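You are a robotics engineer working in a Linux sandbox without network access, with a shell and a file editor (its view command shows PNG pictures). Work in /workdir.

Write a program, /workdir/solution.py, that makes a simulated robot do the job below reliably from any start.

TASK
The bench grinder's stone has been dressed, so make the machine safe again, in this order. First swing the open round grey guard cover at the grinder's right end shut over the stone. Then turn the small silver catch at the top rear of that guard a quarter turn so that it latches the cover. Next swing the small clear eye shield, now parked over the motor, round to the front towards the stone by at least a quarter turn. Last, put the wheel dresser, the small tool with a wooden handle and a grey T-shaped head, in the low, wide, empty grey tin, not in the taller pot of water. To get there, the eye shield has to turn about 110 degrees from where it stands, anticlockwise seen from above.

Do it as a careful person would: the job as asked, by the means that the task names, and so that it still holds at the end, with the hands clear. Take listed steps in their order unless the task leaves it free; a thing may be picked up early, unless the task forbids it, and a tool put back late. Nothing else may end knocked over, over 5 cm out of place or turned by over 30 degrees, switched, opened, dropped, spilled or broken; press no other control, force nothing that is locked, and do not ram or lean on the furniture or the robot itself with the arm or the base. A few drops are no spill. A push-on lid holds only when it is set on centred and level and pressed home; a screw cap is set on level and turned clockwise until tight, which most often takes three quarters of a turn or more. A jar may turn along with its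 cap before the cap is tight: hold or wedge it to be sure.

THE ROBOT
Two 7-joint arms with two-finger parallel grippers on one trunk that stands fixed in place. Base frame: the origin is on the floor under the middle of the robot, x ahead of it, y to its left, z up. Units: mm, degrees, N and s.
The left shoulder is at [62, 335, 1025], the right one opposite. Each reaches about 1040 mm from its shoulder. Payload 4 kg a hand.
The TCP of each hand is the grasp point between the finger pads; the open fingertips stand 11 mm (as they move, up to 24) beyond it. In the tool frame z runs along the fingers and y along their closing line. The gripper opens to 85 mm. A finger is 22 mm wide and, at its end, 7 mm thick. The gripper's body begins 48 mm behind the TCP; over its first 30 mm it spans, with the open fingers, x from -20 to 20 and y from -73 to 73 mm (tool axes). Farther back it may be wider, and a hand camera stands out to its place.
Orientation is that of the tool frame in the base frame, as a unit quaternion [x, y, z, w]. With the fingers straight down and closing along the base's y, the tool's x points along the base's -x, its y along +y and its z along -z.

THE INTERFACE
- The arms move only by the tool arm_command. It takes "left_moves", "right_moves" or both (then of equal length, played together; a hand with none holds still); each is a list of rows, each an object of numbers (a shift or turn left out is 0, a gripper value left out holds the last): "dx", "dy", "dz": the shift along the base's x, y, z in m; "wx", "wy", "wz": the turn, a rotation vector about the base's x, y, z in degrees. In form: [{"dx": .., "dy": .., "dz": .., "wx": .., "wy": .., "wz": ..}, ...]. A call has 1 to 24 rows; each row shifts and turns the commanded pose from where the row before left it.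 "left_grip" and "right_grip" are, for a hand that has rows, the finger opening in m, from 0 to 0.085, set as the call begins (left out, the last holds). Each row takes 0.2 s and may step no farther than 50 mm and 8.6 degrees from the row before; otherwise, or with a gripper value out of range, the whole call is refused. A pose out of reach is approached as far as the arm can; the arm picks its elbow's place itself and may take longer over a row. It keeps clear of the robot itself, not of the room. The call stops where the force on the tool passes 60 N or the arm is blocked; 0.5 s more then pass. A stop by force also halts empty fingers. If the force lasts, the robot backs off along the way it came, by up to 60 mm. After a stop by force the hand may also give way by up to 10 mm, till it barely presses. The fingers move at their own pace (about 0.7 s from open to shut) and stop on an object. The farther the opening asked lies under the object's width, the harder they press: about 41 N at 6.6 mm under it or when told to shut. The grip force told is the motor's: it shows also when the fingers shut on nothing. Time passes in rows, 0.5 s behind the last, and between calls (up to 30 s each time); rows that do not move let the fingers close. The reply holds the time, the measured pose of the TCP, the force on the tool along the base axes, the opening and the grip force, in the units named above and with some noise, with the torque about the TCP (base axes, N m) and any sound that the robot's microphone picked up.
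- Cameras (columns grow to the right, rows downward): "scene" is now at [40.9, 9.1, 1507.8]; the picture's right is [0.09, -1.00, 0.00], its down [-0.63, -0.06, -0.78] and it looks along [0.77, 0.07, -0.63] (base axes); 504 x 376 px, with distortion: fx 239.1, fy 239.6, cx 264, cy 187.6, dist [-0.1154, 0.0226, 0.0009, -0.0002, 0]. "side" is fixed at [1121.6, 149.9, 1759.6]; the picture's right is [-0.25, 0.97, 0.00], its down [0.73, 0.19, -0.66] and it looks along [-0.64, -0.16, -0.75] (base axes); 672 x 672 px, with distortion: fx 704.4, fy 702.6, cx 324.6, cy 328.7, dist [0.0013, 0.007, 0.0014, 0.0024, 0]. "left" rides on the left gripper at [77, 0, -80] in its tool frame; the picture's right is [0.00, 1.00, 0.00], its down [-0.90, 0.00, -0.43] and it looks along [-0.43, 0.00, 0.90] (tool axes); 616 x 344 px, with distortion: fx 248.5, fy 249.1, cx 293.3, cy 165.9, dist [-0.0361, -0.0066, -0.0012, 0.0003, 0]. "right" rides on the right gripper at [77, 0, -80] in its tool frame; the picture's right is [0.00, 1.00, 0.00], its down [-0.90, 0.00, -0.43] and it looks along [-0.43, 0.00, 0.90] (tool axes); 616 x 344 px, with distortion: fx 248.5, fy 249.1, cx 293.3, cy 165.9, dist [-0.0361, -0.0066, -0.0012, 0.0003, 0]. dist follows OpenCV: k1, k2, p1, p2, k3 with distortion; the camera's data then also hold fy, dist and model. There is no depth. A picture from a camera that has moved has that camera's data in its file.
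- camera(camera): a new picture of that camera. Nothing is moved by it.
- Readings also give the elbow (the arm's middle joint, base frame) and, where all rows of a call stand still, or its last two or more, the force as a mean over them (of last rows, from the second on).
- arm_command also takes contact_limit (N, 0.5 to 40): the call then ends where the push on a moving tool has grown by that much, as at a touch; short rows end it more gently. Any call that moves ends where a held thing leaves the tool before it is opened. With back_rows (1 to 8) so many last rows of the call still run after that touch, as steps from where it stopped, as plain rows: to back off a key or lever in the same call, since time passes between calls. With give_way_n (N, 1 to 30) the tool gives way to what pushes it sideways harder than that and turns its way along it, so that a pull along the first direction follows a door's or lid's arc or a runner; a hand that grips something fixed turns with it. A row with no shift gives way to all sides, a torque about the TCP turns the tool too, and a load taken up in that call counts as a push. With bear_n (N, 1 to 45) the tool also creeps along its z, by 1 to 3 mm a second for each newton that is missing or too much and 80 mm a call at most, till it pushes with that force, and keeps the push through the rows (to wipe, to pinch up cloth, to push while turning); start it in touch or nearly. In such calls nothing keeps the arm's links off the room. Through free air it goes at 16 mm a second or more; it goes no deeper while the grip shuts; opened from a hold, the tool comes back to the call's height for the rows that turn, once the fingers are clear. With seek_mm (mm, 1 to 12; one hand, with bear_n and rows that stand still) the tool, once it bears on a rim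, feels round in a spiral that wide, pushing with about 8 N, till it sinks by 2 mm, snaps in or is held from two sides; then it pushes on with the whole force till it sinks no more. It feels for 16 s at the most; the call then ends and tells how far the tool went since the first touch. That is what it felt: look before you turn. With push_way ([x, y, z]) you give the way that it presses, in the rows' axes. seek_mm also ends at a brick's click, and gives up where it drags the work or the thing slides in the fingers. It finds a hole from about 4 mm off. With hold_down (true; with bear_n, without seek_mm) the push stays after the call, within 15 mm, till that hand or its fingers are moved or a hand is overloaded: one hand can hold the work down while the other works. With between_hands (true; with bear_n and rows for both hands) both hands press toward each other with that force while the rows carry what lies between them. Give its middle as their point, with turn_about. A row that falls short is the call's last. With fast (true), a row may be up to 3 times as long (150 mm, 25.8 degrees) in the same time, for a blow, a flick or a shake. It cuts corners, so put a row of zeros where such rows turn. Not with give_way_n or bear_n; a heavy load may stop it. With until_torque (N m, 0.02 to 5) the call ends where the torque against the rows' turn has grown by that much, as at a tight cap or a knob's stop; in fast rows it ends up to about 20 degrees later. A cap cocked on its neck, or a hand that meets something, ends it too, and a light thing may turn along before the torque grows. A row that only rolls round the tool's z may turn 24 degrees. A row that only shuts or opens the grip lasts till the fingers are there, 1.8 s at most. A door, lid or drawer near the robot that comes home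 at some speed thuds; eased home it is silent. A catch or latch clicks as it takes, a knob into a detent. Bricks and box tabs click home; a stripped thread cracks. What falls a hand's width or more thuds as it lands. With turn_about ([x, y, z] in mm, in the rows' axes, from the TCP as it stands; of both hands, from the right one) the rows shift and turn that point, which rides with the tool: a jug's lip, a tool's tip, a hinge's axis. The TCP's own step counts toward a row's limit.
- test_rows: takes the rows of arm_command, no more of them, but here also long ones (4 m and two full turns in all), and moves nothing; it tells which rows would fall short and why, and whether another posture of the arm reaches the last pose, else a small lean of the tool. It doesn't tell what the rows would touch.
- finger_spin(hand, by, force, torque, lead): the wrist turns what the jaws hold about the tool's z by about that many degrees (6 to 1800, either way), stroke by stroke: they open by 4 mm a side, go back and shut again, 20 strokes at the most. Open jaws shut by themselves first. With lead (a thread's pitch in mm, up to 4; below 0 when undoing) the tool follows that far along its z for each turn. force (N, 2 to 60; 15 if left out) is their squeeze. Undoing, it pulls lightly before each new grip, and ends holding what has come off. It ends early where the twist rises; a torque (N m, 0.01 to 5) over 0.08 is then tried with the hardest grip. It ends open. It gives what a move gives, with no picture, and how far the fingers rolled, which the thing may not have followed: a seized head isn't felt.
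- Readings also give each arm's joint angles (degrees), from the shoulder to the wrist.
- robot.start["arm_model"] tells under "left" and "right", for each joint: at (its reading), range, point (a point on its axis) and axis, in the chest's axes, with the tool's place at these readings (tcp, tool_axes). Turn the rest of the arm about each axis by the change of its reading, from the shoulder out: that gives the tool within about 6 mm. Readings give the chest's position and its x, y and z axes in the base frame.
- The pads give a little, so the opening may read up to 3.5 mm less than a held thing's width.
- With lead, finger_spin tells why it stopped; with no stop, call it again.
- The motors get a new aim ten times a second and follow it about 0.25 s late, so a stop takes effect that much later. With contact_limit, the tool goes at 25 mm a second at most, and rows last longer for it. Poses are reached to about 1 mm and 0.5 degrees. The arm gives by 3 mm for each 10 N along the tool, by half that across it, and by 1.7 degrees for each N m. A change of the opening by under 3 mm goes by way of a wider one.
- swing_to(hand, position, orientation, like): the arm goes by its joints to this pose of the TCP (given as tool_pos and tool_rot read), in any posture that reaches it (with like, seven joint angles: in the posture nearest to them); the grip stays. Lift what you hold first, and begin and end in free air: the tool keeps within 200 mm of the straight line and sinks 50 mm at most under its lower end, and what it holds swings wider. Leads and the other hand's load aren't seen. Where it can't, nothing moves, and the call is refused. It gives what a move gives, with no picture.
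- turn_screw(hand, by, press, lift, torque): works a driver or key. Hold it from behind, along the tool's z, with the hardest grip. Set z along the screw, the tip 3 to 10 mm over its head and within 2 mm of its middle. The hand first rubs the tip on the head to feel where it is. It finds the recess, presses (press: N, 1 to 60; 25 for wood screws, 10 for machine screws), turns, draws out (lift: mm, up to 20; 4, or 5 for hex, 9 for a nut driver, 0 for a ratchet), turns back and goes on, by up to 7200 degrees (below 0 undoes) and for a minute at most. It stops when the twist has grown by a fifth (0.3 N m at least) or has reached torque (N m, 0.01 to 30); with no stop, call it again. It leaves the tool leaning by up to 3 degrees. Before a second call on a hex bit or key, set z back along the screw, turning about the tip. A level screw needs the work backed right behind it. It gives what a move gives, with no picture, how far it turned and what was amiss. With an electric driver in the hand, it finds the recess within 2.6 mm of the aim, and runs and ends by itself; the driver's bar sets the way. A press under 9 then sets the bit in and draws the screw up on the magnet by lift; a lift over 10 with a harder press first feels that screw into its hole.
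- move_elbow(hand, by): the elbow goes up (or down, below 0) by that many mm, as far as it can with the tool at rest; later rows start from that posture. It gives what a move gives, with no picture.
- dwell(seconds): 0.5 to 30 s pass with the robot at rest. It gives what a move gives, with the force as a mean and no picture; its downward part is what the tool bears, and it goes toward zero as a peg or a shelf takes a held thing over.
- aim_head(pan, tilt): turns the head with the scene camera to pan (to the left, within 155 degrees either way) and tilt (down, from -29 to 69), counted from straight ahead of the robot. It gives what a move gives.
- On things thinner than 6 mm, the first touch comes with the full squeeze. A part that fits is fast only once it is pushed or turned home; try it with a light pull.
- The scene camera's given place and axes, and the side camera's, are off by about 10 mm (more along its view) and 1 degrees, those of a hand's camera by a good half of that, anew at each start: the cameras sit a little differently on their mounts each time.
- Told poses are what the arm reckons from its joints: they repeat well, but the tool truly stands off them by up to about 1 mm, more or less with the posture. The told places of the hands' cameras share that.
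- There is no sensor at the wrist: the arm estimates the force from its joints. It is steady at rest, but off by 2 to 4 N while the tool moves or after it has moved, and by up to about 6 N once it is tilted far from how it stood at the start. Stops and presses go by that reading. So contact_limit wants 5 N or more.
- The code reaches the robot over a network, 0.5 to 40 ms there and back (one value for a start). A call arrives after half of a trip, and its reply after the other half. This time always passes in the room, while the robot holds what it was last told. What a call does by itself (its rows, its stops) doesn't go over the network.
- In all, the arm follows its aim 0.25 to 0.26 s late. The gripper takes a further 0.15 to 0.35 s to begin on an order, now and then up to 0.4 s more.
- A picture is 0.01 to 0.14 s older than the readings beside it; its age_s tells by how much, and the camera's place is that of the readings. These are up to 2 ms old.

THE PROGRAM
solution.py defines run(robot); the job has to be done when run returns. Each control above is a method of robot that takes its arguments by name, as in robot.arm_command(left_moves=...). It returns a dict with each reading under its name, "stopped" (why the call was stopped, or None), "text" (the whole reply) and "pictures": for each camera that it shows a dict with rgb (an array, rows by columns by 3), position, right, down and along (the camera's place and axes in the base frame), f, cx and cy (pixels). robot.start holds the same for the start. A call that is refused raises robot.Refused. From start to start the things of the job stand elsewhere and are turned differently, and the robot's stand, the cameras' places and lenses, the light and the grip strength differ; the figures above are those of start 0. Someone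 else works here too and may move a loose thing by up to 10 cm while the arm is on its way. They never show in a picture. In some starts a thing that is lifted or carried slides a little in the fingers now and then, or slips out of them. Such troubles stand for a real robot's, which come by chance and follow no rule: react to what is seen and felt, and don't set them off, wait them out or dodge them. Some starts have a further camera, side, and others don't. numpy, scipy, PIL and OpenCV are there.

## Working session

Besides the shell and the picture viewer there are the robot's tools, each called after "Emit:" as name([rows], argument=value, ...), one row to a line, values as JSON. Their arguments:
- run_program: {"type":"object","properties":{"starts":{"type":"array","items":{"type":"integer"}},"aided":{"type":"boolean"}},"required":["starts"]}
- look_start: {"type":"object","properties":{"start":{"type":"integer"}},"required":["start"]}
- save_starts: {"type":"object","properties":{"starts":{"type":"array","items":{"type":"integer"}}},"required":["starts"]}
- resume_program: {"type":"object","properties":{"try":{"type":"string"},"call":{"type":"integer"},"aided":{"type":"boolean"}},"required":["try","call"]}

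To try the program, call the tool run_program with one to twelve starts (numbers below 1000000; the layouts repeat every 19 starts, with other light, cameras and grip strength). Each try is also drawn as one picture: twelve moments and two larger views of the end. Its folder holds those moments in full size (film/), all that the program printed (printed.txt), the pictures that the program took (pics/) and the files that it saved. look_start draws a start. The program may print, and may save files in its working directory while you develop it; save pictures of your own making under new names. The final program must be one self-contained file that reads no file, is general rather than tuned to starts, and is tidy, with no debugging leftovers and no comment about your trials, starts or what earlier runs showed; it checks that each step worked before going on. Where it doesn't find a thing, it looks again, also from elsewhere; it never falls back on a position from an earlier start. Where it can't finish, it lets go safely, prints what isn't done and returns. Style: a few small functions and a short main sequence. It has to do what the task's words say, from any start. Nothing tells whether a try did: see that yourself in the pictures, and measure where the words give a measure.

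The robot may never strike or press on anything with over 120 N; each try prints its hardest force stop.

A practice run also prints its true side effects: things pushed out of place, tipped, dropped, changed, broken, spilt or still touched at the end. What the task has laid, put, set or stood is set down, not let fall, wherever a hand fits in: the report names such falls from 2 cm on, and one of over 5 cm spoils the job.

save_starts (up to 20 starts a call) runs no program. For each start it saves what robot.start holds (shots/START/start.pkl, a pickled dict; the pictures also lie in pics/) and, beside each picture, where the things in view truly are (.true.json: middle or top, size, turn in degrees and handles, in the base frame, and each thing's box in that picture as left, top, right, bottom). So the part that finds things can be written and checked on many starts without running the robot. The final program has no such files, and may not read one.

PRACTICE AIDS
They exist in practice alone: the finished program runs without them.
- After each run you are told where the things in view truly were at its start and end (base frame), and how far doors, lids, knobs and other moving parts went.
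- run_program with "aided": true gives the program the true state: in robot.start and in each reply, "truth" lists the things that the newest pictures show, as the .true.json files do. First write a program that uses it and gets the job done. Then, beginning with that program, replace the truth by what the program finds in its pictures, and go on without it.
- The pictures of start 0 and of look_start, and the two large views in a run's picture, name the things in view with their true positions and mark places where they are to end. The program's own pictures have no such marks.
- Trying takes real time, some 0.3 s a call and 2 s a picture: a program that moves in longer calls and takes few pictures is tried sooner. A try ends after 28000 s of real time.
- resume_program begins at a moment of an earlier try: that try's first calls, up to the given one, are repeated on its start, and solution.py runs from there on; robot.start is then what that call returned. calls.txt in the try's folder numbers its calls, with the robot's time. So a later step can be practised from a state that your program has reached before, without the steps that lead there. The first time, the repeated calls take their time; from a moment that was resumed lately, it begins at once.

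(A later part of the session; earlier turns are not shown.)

```bash
cd /workdir; cat > tr.py <<'E'
import json,glob,pickle,numpy as np,sys
def truth(s):
    T={}
    for f in glob.glob(f'/workdir/shots/{s}/pics/*.true.json'):
        for t in json.load(open(f))['things']:
            T[t['name']]=t
    return T
def start(s): return pickle.load(open(f'/workdir/shots/{s}/start.pkl','rb'))
if __name__=='__main__':
  for s in range(20):
    T=truth(s); d=start(s)
    print(s, d['left_tool_pos'], d['right_tool_pos'], d['chest position'], d['head pan, tilt'], {c:(p['rgb'].shape[:2],p['f']) for c,p in d['pictures'].items()})
    for n in ['stone cover','stone cover catch','eye shield','wheel dresser','drain tin','grinding wheel']:
        t=dict(T.get(n,{})); t.pop('box',0);t.pop('moves',0)
        print('    ',list(t.values()))
    print('    ',[n for n in T if n not in truth(0)])
E
python3 tr.py
```

```text
0 [342.1, 156.1, 1209.5] [352.2, -132.9, 1230.6] [0.1, 0.2, 1024.8] [5.4, 39.2] {'scene': ((376, 504), 239.1), 'right': ((344, 616), 248.5), 'left': ((344, 616), 248.5), 'side': ((672, 672), 704.4)}
     ['stone cover', [560.0, -68.0, 975.0], [[564.0, -93.0, 1047.0]], [0.0, 0.0, 1.0], [563.0, 21.0, 975.0], 85.0, [0.0, 85.0]]
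     ['stone cover catch', [533.0, 14.0, 1054.0], [[531.0, 10.0, 1055.0]], [0.0, -1.0, 0.0], [527.0, 20.0, 1058.0], 90.0, [0.0, 90.0]]
     ['eye shield', [463.0, 114.0, 1087.0], [[455.0, 141.0, 1089.0]], [0.0, 0.0, 1.0], [456.0, 84.0, 1088.0], 0.0, [0.0, 125.0]]
     ['wheel dresser', [486.0, -275.0, 869.0], [142.0, 36.0, 18.0], 60.0, 0, [860.0, 878.0]]
     ['drain tin', [823.0, -96.0, 891.0], [124.0, 121.0, 62.0], -90.0, 0, [860.0, 922.0]]
     ['grinding wheel', [469.0, 47.0, 975.0], [0.0, -1.0, 0.0], [469.0, 170.0, 975.0], 0.0, [0.0, 360.0]]
     []
1 [311.1, 211.3, 1209.0] [357.9, -116.4, 1209.2] [-0.2, 0.0, 1024.7] [5.2, 44.6] {'scene': ((376, 504), 304.6), 'right': ((344, 616), 248.5), 'left': ((344, 616), 248.5), 'side': ((672, 672), 575.5)}
     ['stone cover', [660.0, 32.0, 975.0], [[664.0, 7.0, 1047.0]], [0.0, 0.0, 1.0], [663.0, 121.0, 975.0], 85.0, [0.0, 85.0]]
     ['stone cover catch', [633.0, 114.0, 1054.0], [[631.0, 110.0, 1055.0]], [0.0, -1.0, 0.0], [627.0, 120.0, 1058.0], 90.0, [0.0, 90.0]]
     ['eye shield', [563.0, 214.0, 1087.0], [[555.0, 241.0, 1089.0]], [0.0, 0.0, 1.0], [556.0, 184.0, 1088.0], 0.0, [0.0, 125.0]]
     ['wheel dresser', [630.0, -329.0, 869.0], [142.0, 36.0, 18.0], 124.0, 0, [860.0, 878.0]]
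     ['drain tin', [923.0, 4.0, 891.0], [124.0, 121.0, 62.0], -90.0, 0, [860.0, 922.0]]
     ['grinding wheel', [569.0, 147.0, 975.0], [0.0, -1.0, 0.0], [569.0, 270.0, 975.0], 0.0, [0.0, 360.0]]
     []
2 [305.3, 343.6, 1249.6] [374.0, 40.2, 1209.6] [-0.0, 0.1, 1024.9] [27.7, 46.8] {'scene': ((376, 504), 270.4), 'right': ((344, 616), 248.5), 'left': ((344, 616), 248.5), 'side': ((672, 672), 649.1)}
     ['stone cover', [711.0, 282.0, 975.0], [[715.0, 257.0, 1047.0]], [0.0, 0.0, 1.0], [713.0, 371.0, 975.0], 85.0, [0.0, 85.0]]
     ['stone cover catch', [683.0, 364.0, 1054.0], [[682.0, 360.0, 1055.0]], [0.0, -1.0, 0.0], [677.0, 370.0, 1058.0], 90.0, [0.0, 90.0]]
     ['eye shield', [613.0, 464.0, 1087.0], [[605.0, 491.0, 1089.0]], [0.0, 0.0, 1.0], [606.0, 434.0, 1088.0], 0.0, [0.0, 125.0]]
     ['wheel dresser', [615.0, 16.0, 869.0], [142.0, 36.0, 18.0], 179.0, 0, [860.0, 878.0]]
     ['drain tin', [941.0, 254.0, 891.0], [124.0, 121.0, 62.0], 1.0, 0, [860.0, 922.0]]
     ['grinding wheel', [619.0, 397.0, 975.0], [0.0, -1.0, 0.0], [620.0, 520.0, 975.0], 0.0, [0.0, 360.0]]
     []
3 [329.2, 181.7, 1209.4] [368.4, -75.6, 1209.8] [-0.1, 0.1, 1024.8] [6.4, 42.6] {'scene': ((376, 504), 238.3), 'right': ((344, 616), 248.5), 'left': ((344, 616), 248.5), 'side': ((672, 672), 751.1)}
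     ['stone cover', [660.0, 32.0, 975.0], [[664.0, 7.0, 1047.0]], [0.0, 0.0, 1.0], [663.0, 121.0, 975.0], 85.0, [0.0, 85.0]]
     ['stone cover catch', [633.0, 114.0, 1054.0], [[631.0, 110.0, 1055.0]], [0.0, -1.0, 0.0], [627.0, 120.0, 1058.0], 90.0, [0.0, 90.0]]
     ['eye shield', [563.0, 214.0, 1087.0], [[555.0, 241.0, 1089.0]], [0.0, 0.0, 1.0], [556.0, 184.0, 1088.0], 0.0, [0.0, 125.0]]
     ['wheel dresser', [585.0, -330.0, 869.0], [142.0, 36.0, 18.0], 11.0, 0, [860.0, 878.0]]
     ['drain tin', [923.0, 4.0, 891.0], [124.0, 121.0, 62.0], -90.0, 0, [860.0, 922.0]]
     ['grinding wheel', [569.0, 147.0, 975.0], [0.0, -1.0, 0.0], [569.0, 270.0, 975.0], 0.0, [0.0, 360.0]]
     []
4 [304.7, 219.9, 1264.9] [456.6, -54.0, 1209.2] [0.0, -0.0, 1024.8] [20.4, 49.4] {'scene': ((376, 504), 233.5), 'right': ((344, 616), 248.5), 'left': ((344, 616), 248.5), 'side': ((672, 672), 633.2)}
     ['stone cover', [660.0, 132.0, 975.0], [[664.0, 107.0, 1047.0]], [0.0, 0.0, 1.0], [663.0, 221.0, 975.0], 85.0, [0.0, 85.0]]
     ['stone cover catch', [633.0, 214.0, 1054.0], [[631.0, 210.0, 1055.0]], [0.0, -1.0, 0.0], [627.0, 220.0, 1058.0], 90.0, [0.0, 90.0]]
     ['eye shield', [563.0, 314.0, 1087.0], [[555.0, 341.0, 1089.0]], [0.0, 0.0, 1.0], [556.0, 284.0, 1088.0], 0.0, [0.0, 125.0]]
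     ['wheel dresser', [621.0, -215.0, 869.0], [142.0, 36.0, 18.0], 63.0, 0, [860.0, 878.0]]
     ['drain tin', [881.0, 116.0, 891.0], [124.0, 121.0, 62.0], -97.0, 0, [860.0, 922.0]]
     ['grinding wheel', [569.0, 247.0, 975.0], [0.0, -1.0, 0.0], [569.0, 370.0, 975.0], 0.0, [0.0, 360.0]]
     []
5 [364.8, 279.8, 1209.6] [457.5, -46.2, 1209.7] [-0.1, -0.0, 1024.8] [6.9, 43.3] {'scene': ((376, 504), 273.2), 'right': ((344, 616), 248.5), 'left': ((344, 616), 248.5), 'side': ((672, 672), 691.9)}
     ['stone cover', [610.0, 82.0, 975.0], [[614.0, 57.0, 1047.0]], [0.0, 0.0, 1.0], [613.0, 171.0, 975.0], 85.0, [0.0, 85.0]]
     ['stone cover catch', [583.0, 164.0, 1054.0], [[581.0, 160.0, 1055.0]], [0.0, -1.0, 0.0], [577.0, 170.0, 1058.0], 90.0, [0.0, 90.0]]
     ['eye shield', [513.0, 264.0, 1087.0], [[505.0, 291.0, 1089.0]], [0.0, 0.0, 1.0], [506.0, 234.0, 1088.0], 0.0, [0.0, 125.0]]
     ['wheel dresser', [622.0, -320.0, 869.0], [142.0, 36.0, 18.0], -95.0, 0, [860.0, 878.0]]
     ['drain tin', [873.0, 54.0, 891.0], [124.0, 121.0, 62.0], -90.0, 0, [860.0, 922.0]]
     ['grinding wheel', [519.0, 197.0, 975.0], [0.0, -1.0, 0.0], [519.0, 320.0, 975.0], 0.0, [0.0, 360.0]]
     []
6 [362.4, 283.3, 1209.5] [457.5, -42.1, 1209.9] [0.1, 0.0, 1024.8] [28.1, 35.6] {'scene': ((376, 504), 273.6), 'right': ((344, 616), 248.5), 'left': ((344, 616), 248.5), 'side': ((672, 672), 620.6)}
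     ['stone cover', [711.0, 182.0, 975.0], [[715.0, 157.0, 1047.0]], [0.0, 0.0, 1.0], [713.0, 271.0, 975.0], 85.0, [0.0, 85.0]]
     ['stone cover catch', [683.0, 264.0, 1054.0], [[681.0, 260.0, 1055.0]], [0.0, -1.0, 0.0], [677.0, 270.0, 1058.0], 90.0, [0.0, 90.0]]
     ['eye shield', [613.0, 364.0, 1087.0], [[605.0, 391.0, 1089.0]], [0.0, 0.0, 1.0], [606.0, 334.0, 1088.0], 0.0, [0.0, 125.0]]
     ['wheel dresser', [672.0, 4.0, 869.0], [142.0, 36.0, 18.0], 27.0, 0, [860.0, 878.0]]
     ['drain tin', [942.0, 167.0, 891.0], [124.0, 121.0, 62.0], 105.0, 0, [860.0, 922.0]]
     ['grinding wheel', [619.0, 297.0, 975.0], [0.0, -1.0, 0.0], [619.0, 420.0, 975.0], 0.0, [0.0, 360.0]]
     []
7 [375.7, -14.8, 1209.5] [300.3, -452.3, 1209.2] [-0.0, 0.1, 1024.7] [-33.0, 37.9] {'scene': ((376, 504), 279.5), 'right': ((344, 616), 248.5), 'left': ((344, 616), 248.5), 'side': ((672, 672), 693.3)}
     ['stone cover', [490.0, -373.0, 975.0], [[475.0, -394.0, 1047.0]], [0.0, 0.0, 1.0], [555.0, -312.0, 975.0], 85.0, [0.0, 85.0]]
     ['stone cover catch', [528.0, -296.0, 1054.0], [[524.0, -298.0, 1055.0]], [-0.71, -0.71, 0.0], [528.0, -288.0, 1058.0], 90.0, [0.0, 90.0]]
     ['eye shield', [549.0, -176.0, 1087.0], [[563.0, -151.0, 1089.0]], [0.0, 0.0, 1.0], [523.0, -192.0, 1088.0], 0.0, [0.0, 125.0]]
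     ['wheel dresser', [206.0, -534.0, 869.0], [142.0, 36.0, 18.0], -113.0, 0, [860.0, 878.0]]
     ['drain tin', [704.0, -582.0, 891.0], [124.0, 121.0, 62.0], -40.0, 0, [860.0, 922.0]]
     ['grinding wheel', [507.0, -228.0, 975.0], [-0.71, -0.71, 0.0], [594.0, -141.0, 975.0], 0.0, [0.0, 360.0]]
     ['quench pot', 'centre punch']
8 [305.9, 218.5, 1209.2] [365.9, -90.1, 1209.9] [0.1, 0.0, 1025.1] [1.4, 49.5] {'scene': ((376, 504), 251.1), 'right': ((344, 616), 248.5), 'left': ((344, 616), 248.5), 'side': ((672, 672), 672.8)}
     ['stone cover', [610.0, 82.0, 975.0], [[614.0, 57.0, 1047.0]], [0.0, 0.0, 1.0], [613.0, 171.0, 975.0], 85.0, [0.0, 85.0]]
     ['stone cover catch', [583.0, 164.0, 1054.0], [[581.0, 160.0, 1055.0]], [0.0, -1.0, 0.0], [577.0, 170.0, 1058.0], 90.0, [0.0, 90.0]]
     ['eye shield', [513.0, 264.0, 1087.0], [[505.0, 291.0, 1089.0]], [0.0, 0.0, 1.0], [506.0, 234.0, 1088.0], 0.0, [0.0, 125.0]]
     ['wheel dresser', [518.0, -221.0, 869.0], [142.0, 36.0, 18.0], -160.0, 0, [860.0, 878.0]]
     ['drain tin', [873.0, 54.0, 891.0], [124.0, 121.0, 62.0], -90.0, 0, [860.0, 922.0]]
     ['grinding wheel', [519.0, 197.0, 975.0], [0.0, -1.0, 0.0], [519.0, 320.0, 975.0], 0.0, [0.0, 360.0]]
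     []
9 [306.7, 342.4, 1236.9] [459.8, -7.8, 1209.2] [-0.0, 0.0, 1024.8] [30.6, 50.9] {'scene': ((376, 504), 259.2), 'right': ((344, 616), 248.5), 'left': ((344, 616), 248.5), 'side': ((672, 672), 664.0)}
     ['stone cover', [661.0, 232.0, 975.0], [[665.0, 207.0, 1047.0]], [0.0, 0.0, 1.0], [663.0, 321.0, 975.0], 85.0, [0.0, 85.0]]
     ['stone cover catch', [633.0, 314.0, 1054.0], [[631.0, 310.0, 1055.0]], [0.0, -1.0, 0.0], [627.0, 320.0, 1058.0], 90.0, [0.0, 90.0]]
     ['eye shield', [563.0, 414.0, 1087.0], [[555.0, 441.0, 1089.0]], [0.0, 0.0, 1.0], [556.0, 384.0, 1088.0], 0.0, [0.0, 125.0]]
     ['wheel dresser', [544.0, 63.0, 869.0], [142.0, 36.0, 18.0], 103.0, 0, [860.0, 878.0]]
     ['drain tin', [923.0, 204.0, 891.0], [124.0, 121.0, 62.0], -90.0, 0, [860.0, 922.0]]
     ['grinding wheel', [569.0, 347.0, 975.0], [0.0, -1.0, 0.0], [569.0, 470.0, 975.0], 0.0, [0.0, 360.0]]
     []
10 [348.4, 416.9, 1209.5] [371.7, 56.9, 1209.9] [0.0, -0.1, 1024.7] [29.3, 49.7] {'scene': ((376, 504), 294.9), 'right': ((344, 616), 248.5), 'left': ((344, 616), 248.5), 'side': ((672, 672), 655.9)}
     ['stone cover', [561.0, 332.0, 975.0], [[565.0, 307.0, 1047.0]], [0.0, 0.0, 1.0], [563.0, 421.0, 975.0], 85.0, [0.0, 85.0]]
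     ['stone cover catch', [533.0, 414.0, 1054.0], [[532.0, 410.0, 1055.0]], [0.0, -1.0, 0.0], [527.0, 420.0, 1058.0], 90.0, [0.0, 90.0]]
     ['eye shield', [463.0, 514.0, 1087.0], [[455.0, 541.0, 1089.0]], [0.0, 0.0, 1.0], [456.0, 484.0, 1088.0], 0.0, [0.0, 125.0]]
     ['wheel dresser', [500.0, 134.0, 869.0], [142.0, 36.0, 18.0], -114.0, 0, [860.0, 878.0]]
     ['drain tin', [823.0, 304.0, 891.0], [124.0, 121.0, 62.0], -90.0, 0, [860.0, 922.0]]
     ['grinding wheel', [469.0, 447.0, 975.0], [0.0, -1.0, 0.0], [470.0, 570.0, 975.0], 0.0, [0.0, 360.0]]
     ['right bit case catch']
11 [316.4, 203.7, 1209.5] [354.4, -127.0, 1236.7] [0.1, 0.1, 1024.7] [11.0, 38.1] {'scene': ((376, 504), 238.0), 'right': ((344, 616), 248.5), 'left': ((344, 616), 248.5), 'side': ((672, 672), 740.6)}
     ['stone cover', [510.0, -18.0, 975.0], [[514.0, -43.0, 1047.0]], [0.0, 0.0, 1.0], [513.0, 71.0, 975.0], 85.0, [0.0, 85.0]]
     ['stone cover catch', [483.0, 64.0, 1054.0], [[481.0, 60.0, 1055.0]], [0.0, -1.0, 0.0], [477.0, 70.0, 1058.0], 90.0, [0.0, 90.0]]
     ['eye shield', [413.0, 164.0, 1087.0], [[405.0, 191.0, 1089.0]], [0.0, 0.0, 1.0], [406.0, 134.0, 1088.0], 0.0, [0.0, 125.0]]
     ['wheel dresser', [528.0, -287.0, 869.0], [142.0, 36.0, 18.0], 6.0, 0, [860.0, 878.0]]
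     ['drain tin', [773.0, -46.0, 891.0], [124.0, 121.0, 62.0], -90.0, 0, [860.0, 922.0]]
     ['grinding wheel', [419.0, 97.0, 975.0], [0.0, -1.0, 0.0], [419.0, 220.0, 975.0], 0.0, [0.0, 360.0]]
     []
12 [345.7, 149.3, 1247.4] [346.3, -146.8, 1209.3] [0.1, 0.0, 1024.6] [-0.7, 49.6] {'scene': ((376, 504), 260.8), 'right': ((344, 616), 248.5), 'left': ((344, 616), 248.5), 'side': ((672, 672), 772.5)}
     ['stone cover', [610.0, -18.0, 975.0], [[614.0, -43.0, 1047.0]], [0.0, 0.0, 1.0], [613.0, 71.0, 975.0], 85.0, [0.0, 85.0]]
     ['stone cover catch', [583.0, 64.0, 1054.0], [[581.0, 60.0, 1055.0]], [0.0, -1.0, 0.0], [577.0, 70.0, 1058.0], 90.0, [0.0, 90.0]]
     ['eye shield', [513.0, 164.0, 1087.0], [[505.0, 191.0, 1089.0]], [0.0, 0.0, 1.0], [506.0, 134.0, 1088.0], 0.0, [0.0, 125.0]]
     ['wheel dresser', [609.0, -241.0, 869.0], [142.0, 36.0, 18.0], -125.0, 0, [860.0, 878.0]]
     ['drain tin', [867.0, -28.0, 891.0], [124.0, 121.0, 62.0], 172.0, 0, [860.0, 922.0]]
     ['grinding wheel', [519.0, 97.0, 975.0], [0.0, -1.0, 0.0], [519.0, 220.0, 975.0], 0.0, [0.0, 360.0]]
     []
13 [331.0, 318.9, 1209.4] [366.4, -85.7, 1209.2] [0.1, -0.0, 1025.0] [10.5, 40.8] {'scene': ((376, 504), 259.3), 'right': ((344, 616), 248.5), 'left': ((344, 616), 248.5), 'side': ((672, 672), 679.5)}
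     ['stone cover', [660.0, 132.0, 975.0], [[664.0, 107.0, 1047.0]], [0.0, 0.0, 1.0], [663.0, 221.0, 975.0], 85.0, [0.0, 85.0]]
     ['stone cover catch', [633.0, 214.0, 1054.0], [[631.0, 210.0, 1055.0]], [0.0, -1.0, 0.0], [627.0, 220.0, 1058.0], 90.0, [0.0, 90.0]]
     ['eye shield', [563.0, 314.0, 1087.0], [[555.0, 341.0, 1089.0]], [0.0, 0.0, 1.0], [556.0, 284.0, 1088.0], 0.0, [0.0, 125.0]]
     ['wheel dresser', [631.0, -325.0, 869.0], [142.0, 36.0, 18.0], 45.0, 0, [860.0, 878.0]]
     ['drain tin', [903.0, 121.0, 891.0], [124.0, 121.0, 62.0], 101.0, 0, [860.0, 922.0]]
     ['grinding wheel', [569.0, 247.0, 975.0], [0.0, -1.0, 0.0], [569.0, 370.0, 975.0], 0.0, [0.0, 360.0]]
     []
14 [312.7, 209.5, 1209.4] [365.2, -89.1, 1209.8] [-0.1, -0.1, 1024.6] [0.7, 38.1] {'scene': ((376, 504), 301.4), 'right': ((344, 616), 248.5), 'left': ((344, 616), 248.5), 'side': ((672, 672), 638.6)}
     ['stone cover', [660.0, 32.0, 975.0], [[664.0, 7.0, 1047.0]], [0.0, 0.0, 1.0], [663.0, 121.0, 975.0], 85.0, [0.0, 85.0]]
     ['stone cover catch', [633.0, 114.0, 1054.0], [[631.0, 110.0, 1055.0]], [0.0, -1.0, 0.0], [627.0, 120.0, 1058.0], 90.0, [0.0, 90.0]]
     ['eye shield', [563.0, 214.0, 1087.0], [[555.0, 241.0, 1089.0]], [0.0, 0.0, 1.0], [556.0, 184.0, 1088.0], 0.0, [0.0, 125.0]]
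     ['wheel dresser', [690.0, -177.0, 869.0], [142.0, 36.0, 18.0], -116.0, 0, [860.0, 878.0]]
     ['drain tin', [923.0, 4.0, 891.0], [124.0, 121.0, 62.0], -90.0, 0, [860.0, 922.0]]
     ['grinding wheel', [569.0, 147.0, 975.0], [0.0, -1.0, 0.0], [569.0, 270.0, 975.0], 0.0, [0.0, 360.0]]
     []
15 [351.4, 133.0, 1209.8] [362.8, -98.4, 1209.4] [0.0, 0.0, 1024.7] [7.3, 42.0] {'scene': ((376, 504), 279.4), 'right': ((344, 616), 248.5), 'left': ((344, 616), 248.5), 'side': ((672, 672), 687.2)}
     ['stone cover', [560.0, -18.0, 975.0], [[564.0, -43.0, 1047.0]], [0.0, 0.0, 1.0], [563.0, 71.0, 975.0], 85.0, [0.0, 85.0]]
     ['stone cover catch', [533.0, 64.0, 1054.0], [[531.0, 60.0, 1055.0]], [0.0, -1.0, 0.0], [527.0, 70.0, 1058.0], 90.0, [0.0, 90.0]]
     ['eye shield', [463.0, 164.0, 1087.0], [[455.0, 191.0, 1089.0]], [0.0, 0.0, 1.0], [456.0, 134.0, 1088.0], 0.0, [0.0, 125.0]]
     ['wheel dresser', [559.0, -356.0, 869.0], [142.0, 36.0, 18.0], -173.0, 0, [860.0, 878.0]]
     ['drain tin', [788.0, -40.0, 891.0], [124.0, 121.0, 62.0], 104.0, 0, [860.0, 922.0]]
     ['grinding wheel', [469.0, 97.0, 975.0], [0.0, -1.0, 0.0], [469.0, 220.0, 975.0], 0.0, [0.0, 360.0]]
     ['upturned wooden box']
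16 [373.6, 35.9, 1245.8] [335.4, -314.7, 1209.7] [0.0, 0.0, 1024.9] [-10.0, 37.2] {'scene': ((376, 504), 250.6), 'right': ((344, 616), 248.5), 'left': ((344, 616), 248.5), 'side': ((672, 672), 586.0)}
     ['stone cover', [561.0, -302.0, 975.0], [[546.0, -323.0, 1047.0]], [0.0, 0.0, 1.0], [626.0, -242.0, 975.0], 85.0, [0.0, 85.0]]
     ['stone cover catch', [599.0, -225.0, 1054.0], [[595.0, -227.0, 1055.0]], [-0.71, -0.71, 0.0], [599.0, -217.0, 1058.0], 90.0, [0.0, 90.0]]
     ['eye shield', [620.0, -105.0, 1087.0], [[634.0, -81.0, 1089.0]], [0.0, 0.0, 1.0], [594.0, -122.0, 1088.0], 0.0, [0.0, 125.0]]
     ['wheel dresser', [405.0, -367.0, 869.0], [142.0, 36.0, 18.0], -32.0, 0, [860.0, 878.0]]
     ['drain tin', [726.0, -508.0, 891.0], [124.0, 121.0, 62.0], -135.0, 0, [860.0, 922.0]]
     ['grinding wheel', [577.0, -157.0, 975.0], [-0.71, -0.71, 0.0], [664.0, -70.0, 975.0], 0.0, [0.0, 360.0]]
     ['quench pot']
17 [319.6, 198.2, 1209.2] [457.2, -48.9, 1209.5] [0.1, 0.0, 1025.0] [2.1, 37.3] {'scene': ((376, 504), 248.8), 'right': ((344, 616), 248.5), 'left': ((344, 616), 248.5), 'side': ((672, 672), 673.9)}
     ['stone cover', [610.0, 83.0, 975.0], [[614.0, 58.0, 1047.0]], [0.0, 0.0, 1.0], [613.0, 172.0, 975.0], 85.0, [0.0, 85.0]]
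     ['stone cover catch', [583.0, 164.0, 1054.0], [[581.0, 160.0, 1055.0]], [0.0, -1.0, 0.0], [577.0, 170.0, 1058.0], 90.0, [0.0, 90.0]]
     ['eye shield', [513.0, 264.0, 1087.0], [[505.0, 291.0, 1089.0]], [0.0, 0.0, 1.0], [506.0, 234.0, 1088.0], 0.0, [0.0, 125.0]]
     ['wheel dresser', [567.0, -398.0, 869.0], [142.0, 36.0, 18.0], 137.0, 0, [860.0, 878.0]]
     ['drain tin', [844.0, 65.0, 891.0], [124.0, 121.0, 62.0], -20.0, 0, [860.0, 922.0]]
     ['grinding wheel', [519.0, 197.0, 975.0], [0.0, -1.0, 0.0], [519.0, 320.0, 975.0], 0.0, [0.0, 360.0]]
     []
18 [343.6, 153.0, 1209.5] [358.3, -113.9, 1209.4] [-0.1, 0.1, 1024.9] [-1.6, 33.7] {'scene': ((376, 504), 305.2), 'right': ((344, 616), 248.5), 'left': ((344, 616), 248.5), 'side': ((672, 672), 712.7)}
     ['stone cover', [660.0, 32.0, 975.0], [[664.0, 7.0, 1047.0]], [0.0, 0.0, 1.0], [663.0, 121.0, 975.0], 85.0, [0.0, 85.0]]
     ['stone cover catch', [633.0, 114.0, 1054.0], [[631.0, 110.0, 1055.0]], [0.0, -1.0, 0.0], [627.0, 120.0, 1058.0], 90.0, [0.0, 90.0]]
     ['eye shield', [563.0, 214.0, 1087.0], [[555.0, 241.0, 1089.0]], [0.0, 0.0, 1.0], [556.0, 184.0, 1088.0], 0.0, [0.0, 125.0]]
     ['wheel dresser', [631.0, -453.0, 869.0], [142.0, 36.0, 18.0], -126.0, 0, [860.0, 878.0]]
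     ['drain tin', [923.0, 4.0, 891.0], [124.0, 121.0, 62.0], -90.0, 0, [860.0, 922.0]]
     ['grinding wheel', [569.0, 147.0, 975.0], [0.0, -1.0, 0.0], [569.0, 270.0, 975.0], 0.0, [0.0, 360.0]]
     []
19 [343.8, 152.8, 1209.5] [342.9, -155.1, 1209.4] [-0.1, -0.4, 1024.7] [9.8, 43.7] {'scene': ((376, 504), 247.8), 'right': ((344, 616), 248.5), 'left': ((344, 616), 248.5), 'side': ((672, 672), 663.3)}
     ['stone cover', [560.0, -68.0, 975.0], [[564.0, -93.0, 1047.0]], [0.0, 0.0, 1.0], [563.0, 21.0, 975.0], 85.0, [0.0, 85.0]]
     ['stone cover catch', [533.0, 14.0, 1054.0], [[531.0, 10.0, 1055.0]], [0.0, -1.0, 0.0], [527.0, 20.0, 1058.0], 90.0, [0.0, 90.0]]
     ['eye shield', [463.0, 114.0, 1087.0], [[455.0, 141.0, 1089.0]], [0.0, 0.0, 1.0], [456.0, 84.0, 1088.0], 0.0, [0.0, 125.0]]
     ['wheel dresser', [486.0, -275.0, 869.0], [142.0, 36.0, 18.0], 60.0, 0, [860.0, 878.0]]
     ['drain tin', [823.0, -96.0, 891.0], [124.0, 121.0, 62.0], -90.0, 0, [860.0, 922.0]]
     ['grinding wheel', [469.0, 47.0, 975.0], [0.0, -1.0, 0.0], [469.0, 170.0, 975.0], 0.0, [0.0, 360.0]]
     []
```

```bash
cd /workdir; mkdir -p v; cat > mont.py <<'E'
import cv2,numpy as np,sys
def mont(imgs,cols,out,scale=1,labels=None):
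    h=max(i.shape[0] for i in imgs); w=max(i.shape[1] for i in imgs)
    rows=(len(imgs)+cols-1)//cols
    M=np.zeros((rows*h,cols*w,3),np.uint8)
    for k,i in enumerate(imgs):
        i=i.copy()
        if i.ndim==2: i=cv2.cvtColor(i,cv2.COLOR_GRAY2BGR)
        if labels: cv2.putText(i,str(labels[k]),(3,16),0,0.55,(0,255,255),2)
        M[k//cols*h:k//cols*h+i.shape[0],k%cols*w:k%cols*w+i.shape[1]]=i
    if scale!=1: M=cv2.resize(M,None,fx=scale,fy=scale,interpolation=cv2.INTER_CUBIC if scale>1 else cv2.INTER_AREA)
    cv2.imwrite(out,M)
E
python3 -c "
from mont import *
for k,ss in enumerate([range(0,9),range(9,18)]):
    mont([cv2.imread(f'shots/{s}/pics/000_scene.png') for s in ss],3,f'v/scene{k}.png',labels=list(ss))
i=cv2.imread('shots/0/pics/000_side.png'); cv2.imwrite('v/a.png',cv2.resize(i[240:480,200:620],None,fx=3.5,fy=3.5,interpolation=cv2.INTER_CUBIC))
"
```

```text
(no output)
```

View /workdir/v/scene0.png

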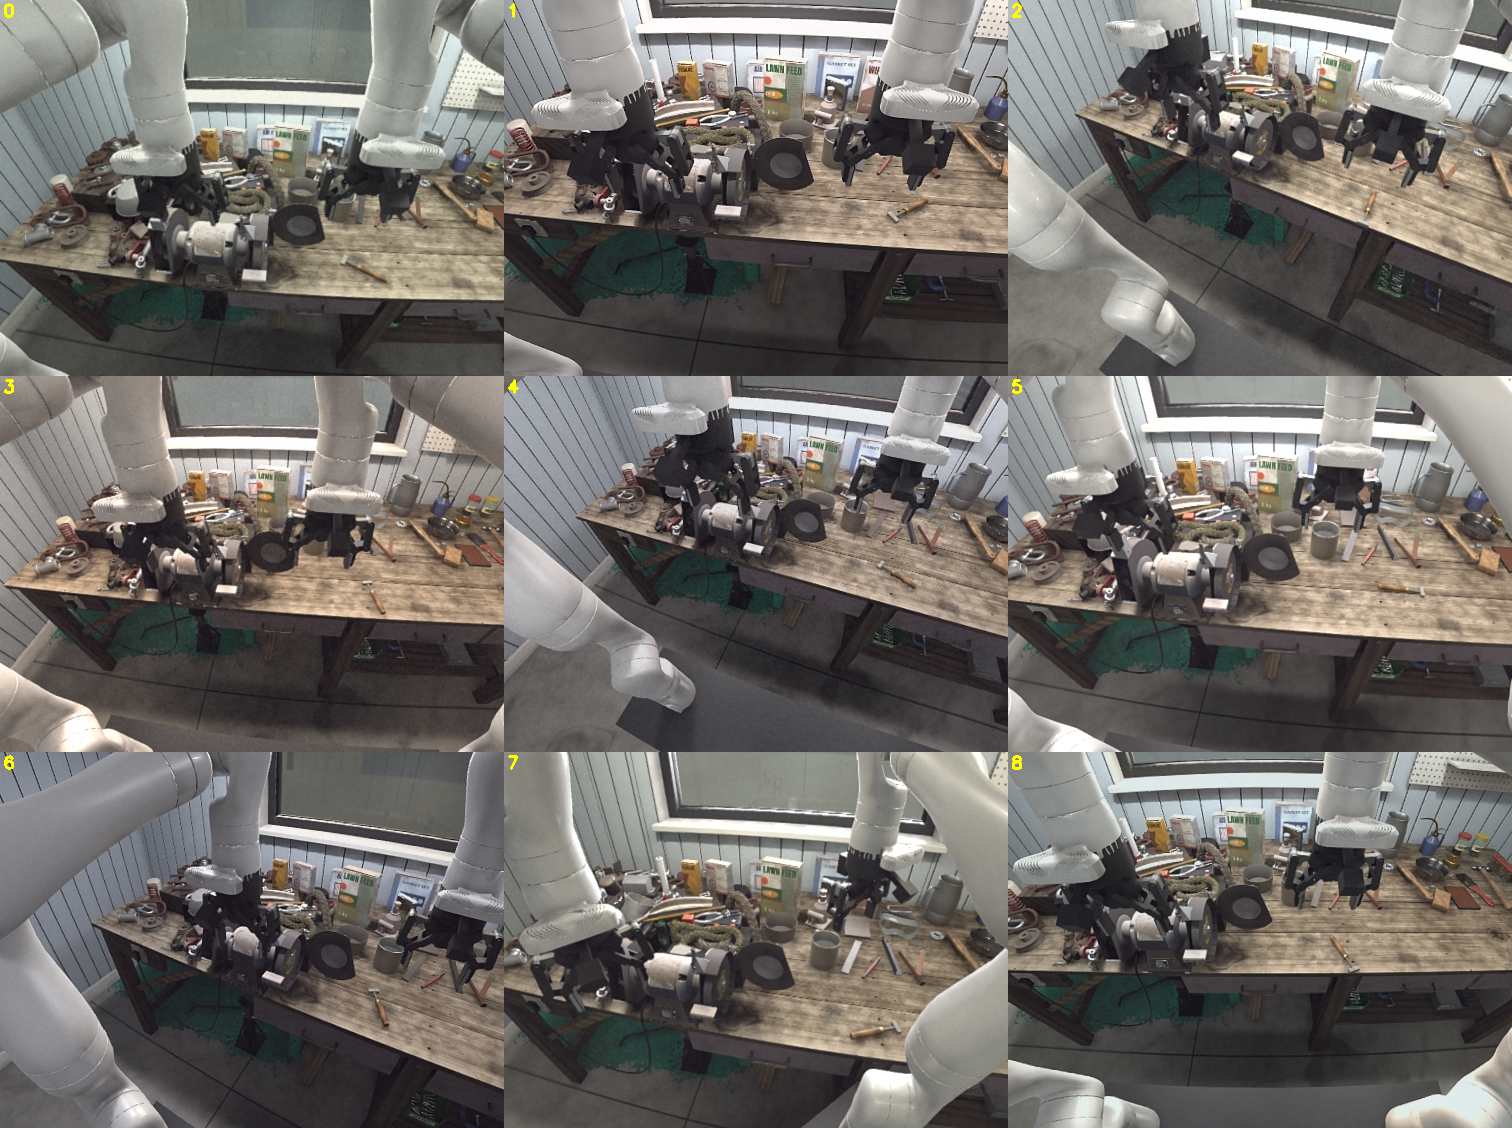

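View /workdir/v/scene1.png

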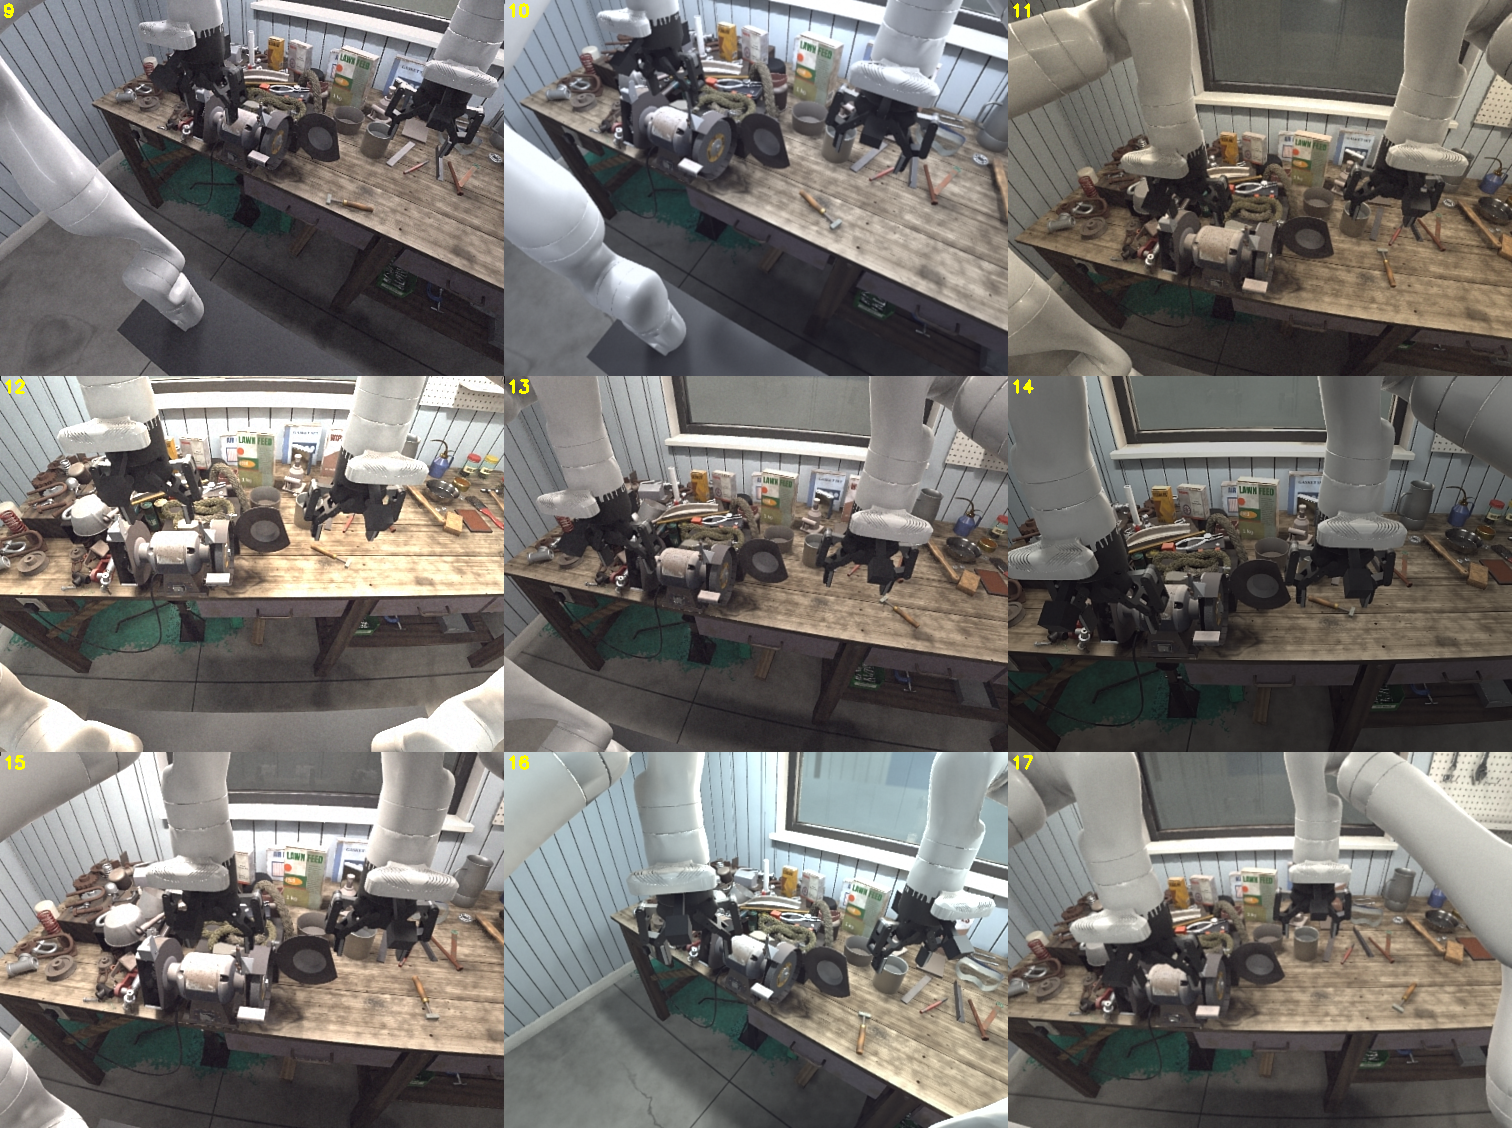

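View /workdir/v/a.png

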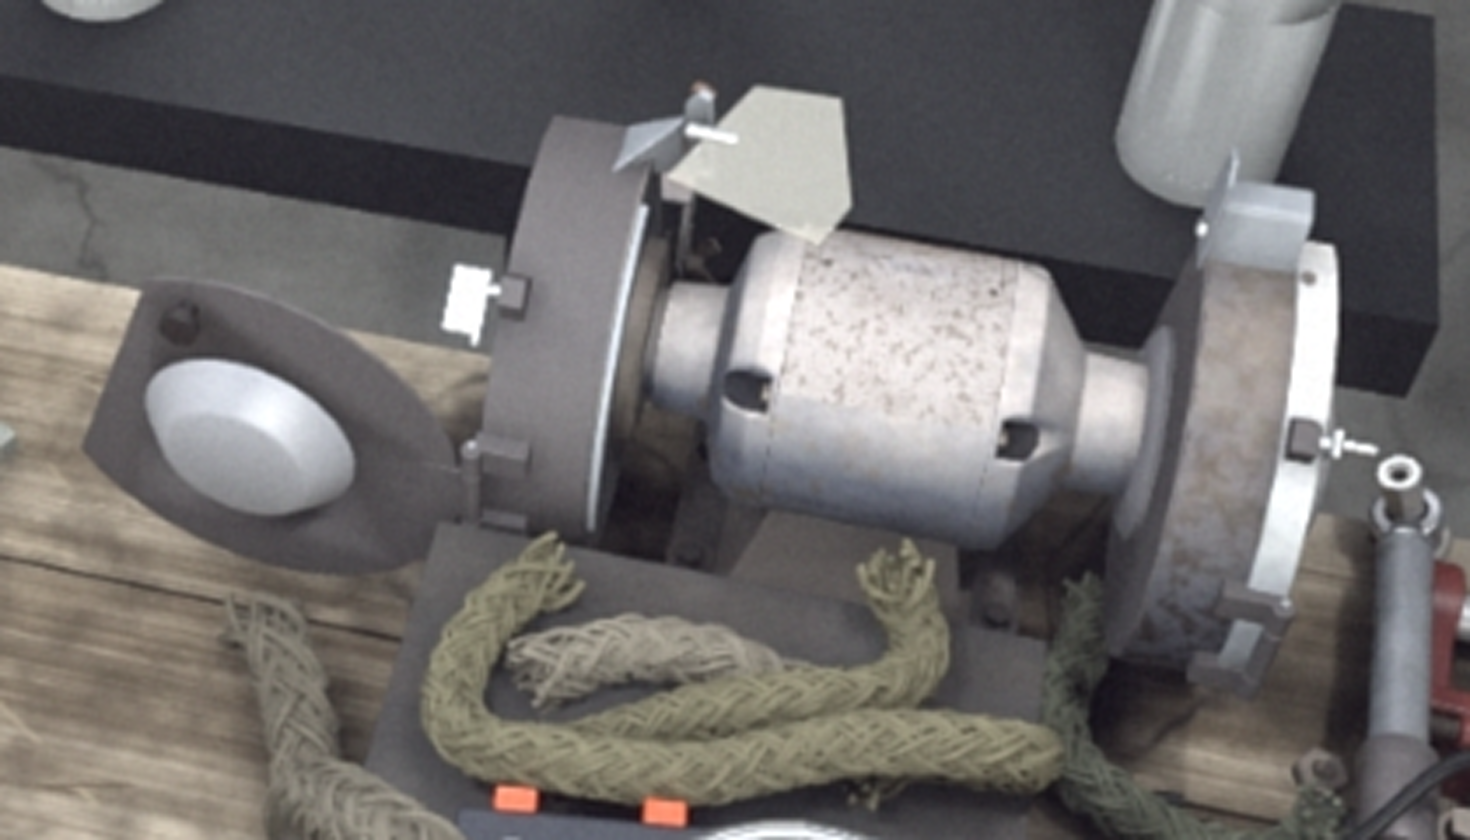

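```bash
cd /workdir; cat > lib.py <<'E'
import numpy as np, cv2
from scipy.spatial.transform import Rotation as Rot
def unit(v):
    v=np.asarray(v,float); return v/np.linalg.norm(v)
def frame(z,x):
    z=unit(z); x=np.asarray(x,float); x=unit(x-z*(x@z)); return np.column_stack([x,np.cross(z,x),z])
def Rz(a): return Rot.from_euler('z',a,degrees=True).as_matrix()
def Ry(a): return Rot.from_euler('y',a,degrees=True).as_matrix()
def Rx(a): return Rot.from_euler('x',a,degrees=True).as_matrix()
CAMP=np.array([77,0,-80.]); CAMR=np.array([[0,1,0],[-.9026,0,-.4305],[-.4305,0,.9026]]).T
def look_pose(eye,target,up):
    """tool pose so that camera at eye looks at target; picture up ~ up"""
    a=unit(np.array(target,float)-eye); d=-np.array(up,float); d=unit(d-a*(d@a)); r=np.cross(d,a)
    R=np.column_stack([r,d,a])@CAMR.T
    return np.array(eye)-R@CAMP,R
class Arm:
    def __init__(s,robot,hand): s.r=robot; s.h=hand; s.last=robot.start
    @property
    def pos(s): return np.array(s.last[s.h+'_tool_pos'])
    @property
    def rot(s): return Rot.from_quat(s.last[s.h+'_tool_rot']).as_matrix()
    def rows(s,poses,step=45,turn=8):
        p,R=s.pos,s.rot; out=[]
        for q,Q in poses:
            d=np.array(q)-p; w=Rot.from_matrix(Q@R.T).as_rotvec(degrees=True)
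            n=max(1,int(np.ceil(max(np.linalg.norm(d)/step,np.linalg.norm(w)/turn))))
            out+=[dict(zip(['dx','dy','dz','wx','wy','wz'],map(float,[*(d/n/1000),*(w/n)])))]*n
            p,R=np.array(q),Q
        return out
    def go(s,poses,step=45,turn=8,grip=None,tag='',**kw):
        rows=s.rows(poses,step,turn)
        if grip is not None: kw[s.h+'_grip']=grip/1000
        for i in range(0,len(rows),24):
            s.last=s.r.arm_command(**{s.h+'_moves':rows[i:i+24]},**kw)
            if s.last['stopped']: break
        s.say(tag,poses[-1])
        return s.last
    def grip(s,w,tag='grip'):
        s.last=s.r.arm_command(**{s.h+'_moves':[{}],s.h+'_grip':w/1000}); s.say(tag)
    def swing(s,p,R,tag='swing',**kw):
        s.last=s.r.swing_to(hand=s.h,position=list(map(float,p)),orientation=list(map(float,Rot.from_matrix(R).as_quat())),**kw); s.say(tag,(p,R))
    def say(s,tag,pose=None):
        L=s.last;h=s.h
        e='' if pose is None else 'err %.1f %.1f'%(np.linalg.norm(s.pos-pose[0]),np.degrees(Rot.from_matrix(pose[1]@s.rot.T).magnitude()))
        snd=[l for l in L['text'].split('\n') if not any(l.startswith(k) for k in ('time','left_','right_','chest','head'))]
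        tr={t['name'][-6:]:t.get('now') for t in L.get('truth',[]) if t['name'] in('stone cover','stone cover catch','eye shield')}
        print(tag,L['time'],s.pos,e,'F',L[h+'_force'],'T',L[h+'_torque'],'w',L[h+'_gripper_width'],L[h+'_grasp_force'],'q',np.round(L[h+'_joint angles']).astype(int),L['stopped'],snd,tr)
def things(rep): return {t['name']:t for t in rep['truth']}
def gframe(rep):
    T=things(rep); ax=-unit(T['grinding wheel']['axis'] if 'grinding wheel' in T else T['stone cover catch']['axis'])
    R=np.column_stack([np.cross(ax,[0,0,1]),ax,[0,0,1]])
    return np.array(T['stone cover']['pivot'])-R@[94,0,0],R
E
cat > mk.sh <<'E'
#!/bin/bash
cat /workdir/lib.py $1 > /workdir/solution.py
E
chmod +x mk.sh
cat > e1.py <<'E'
def run(robot):
    O,G=gframe(robot.start); print(O,G)
    A=Arm(robot,'right'); B=Arm(robot,'left')
    B.go([(np.array([300,450,1300]),B.rot)])
    P=lambda *v:O+G@np.array(v,float)
    views=[((-60,-40,330),(40,0,60),(-1,0,0)),
           ((0,30,300),(20,50,90),(-1,0,0)),
           ((40,-90,260),(40,10,90),(0,-1,0)),
           ((40,-200,160),(40,0,70),(0,-1,-.5)),
           ((-100,-200,130),(20,0,70),(-1,0,0)),
           ((-170,-80,180),(0,50,90),(-1,0,-.5)),
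           ]
    for e,t,u in views:
        p,R=look_pose(P(*e),P(*t),G@u)
        print('G',G.T@(p-O),R[:,2])
        r=A.go([(p,R)])
        print(list(r['pictures']))
        r=robot.camera(camera='right')
    print(r.keys(), r['text'])
    robot.camera(camera='scene')
E
./mk.sh e1.py
```

```text
(no output)
```

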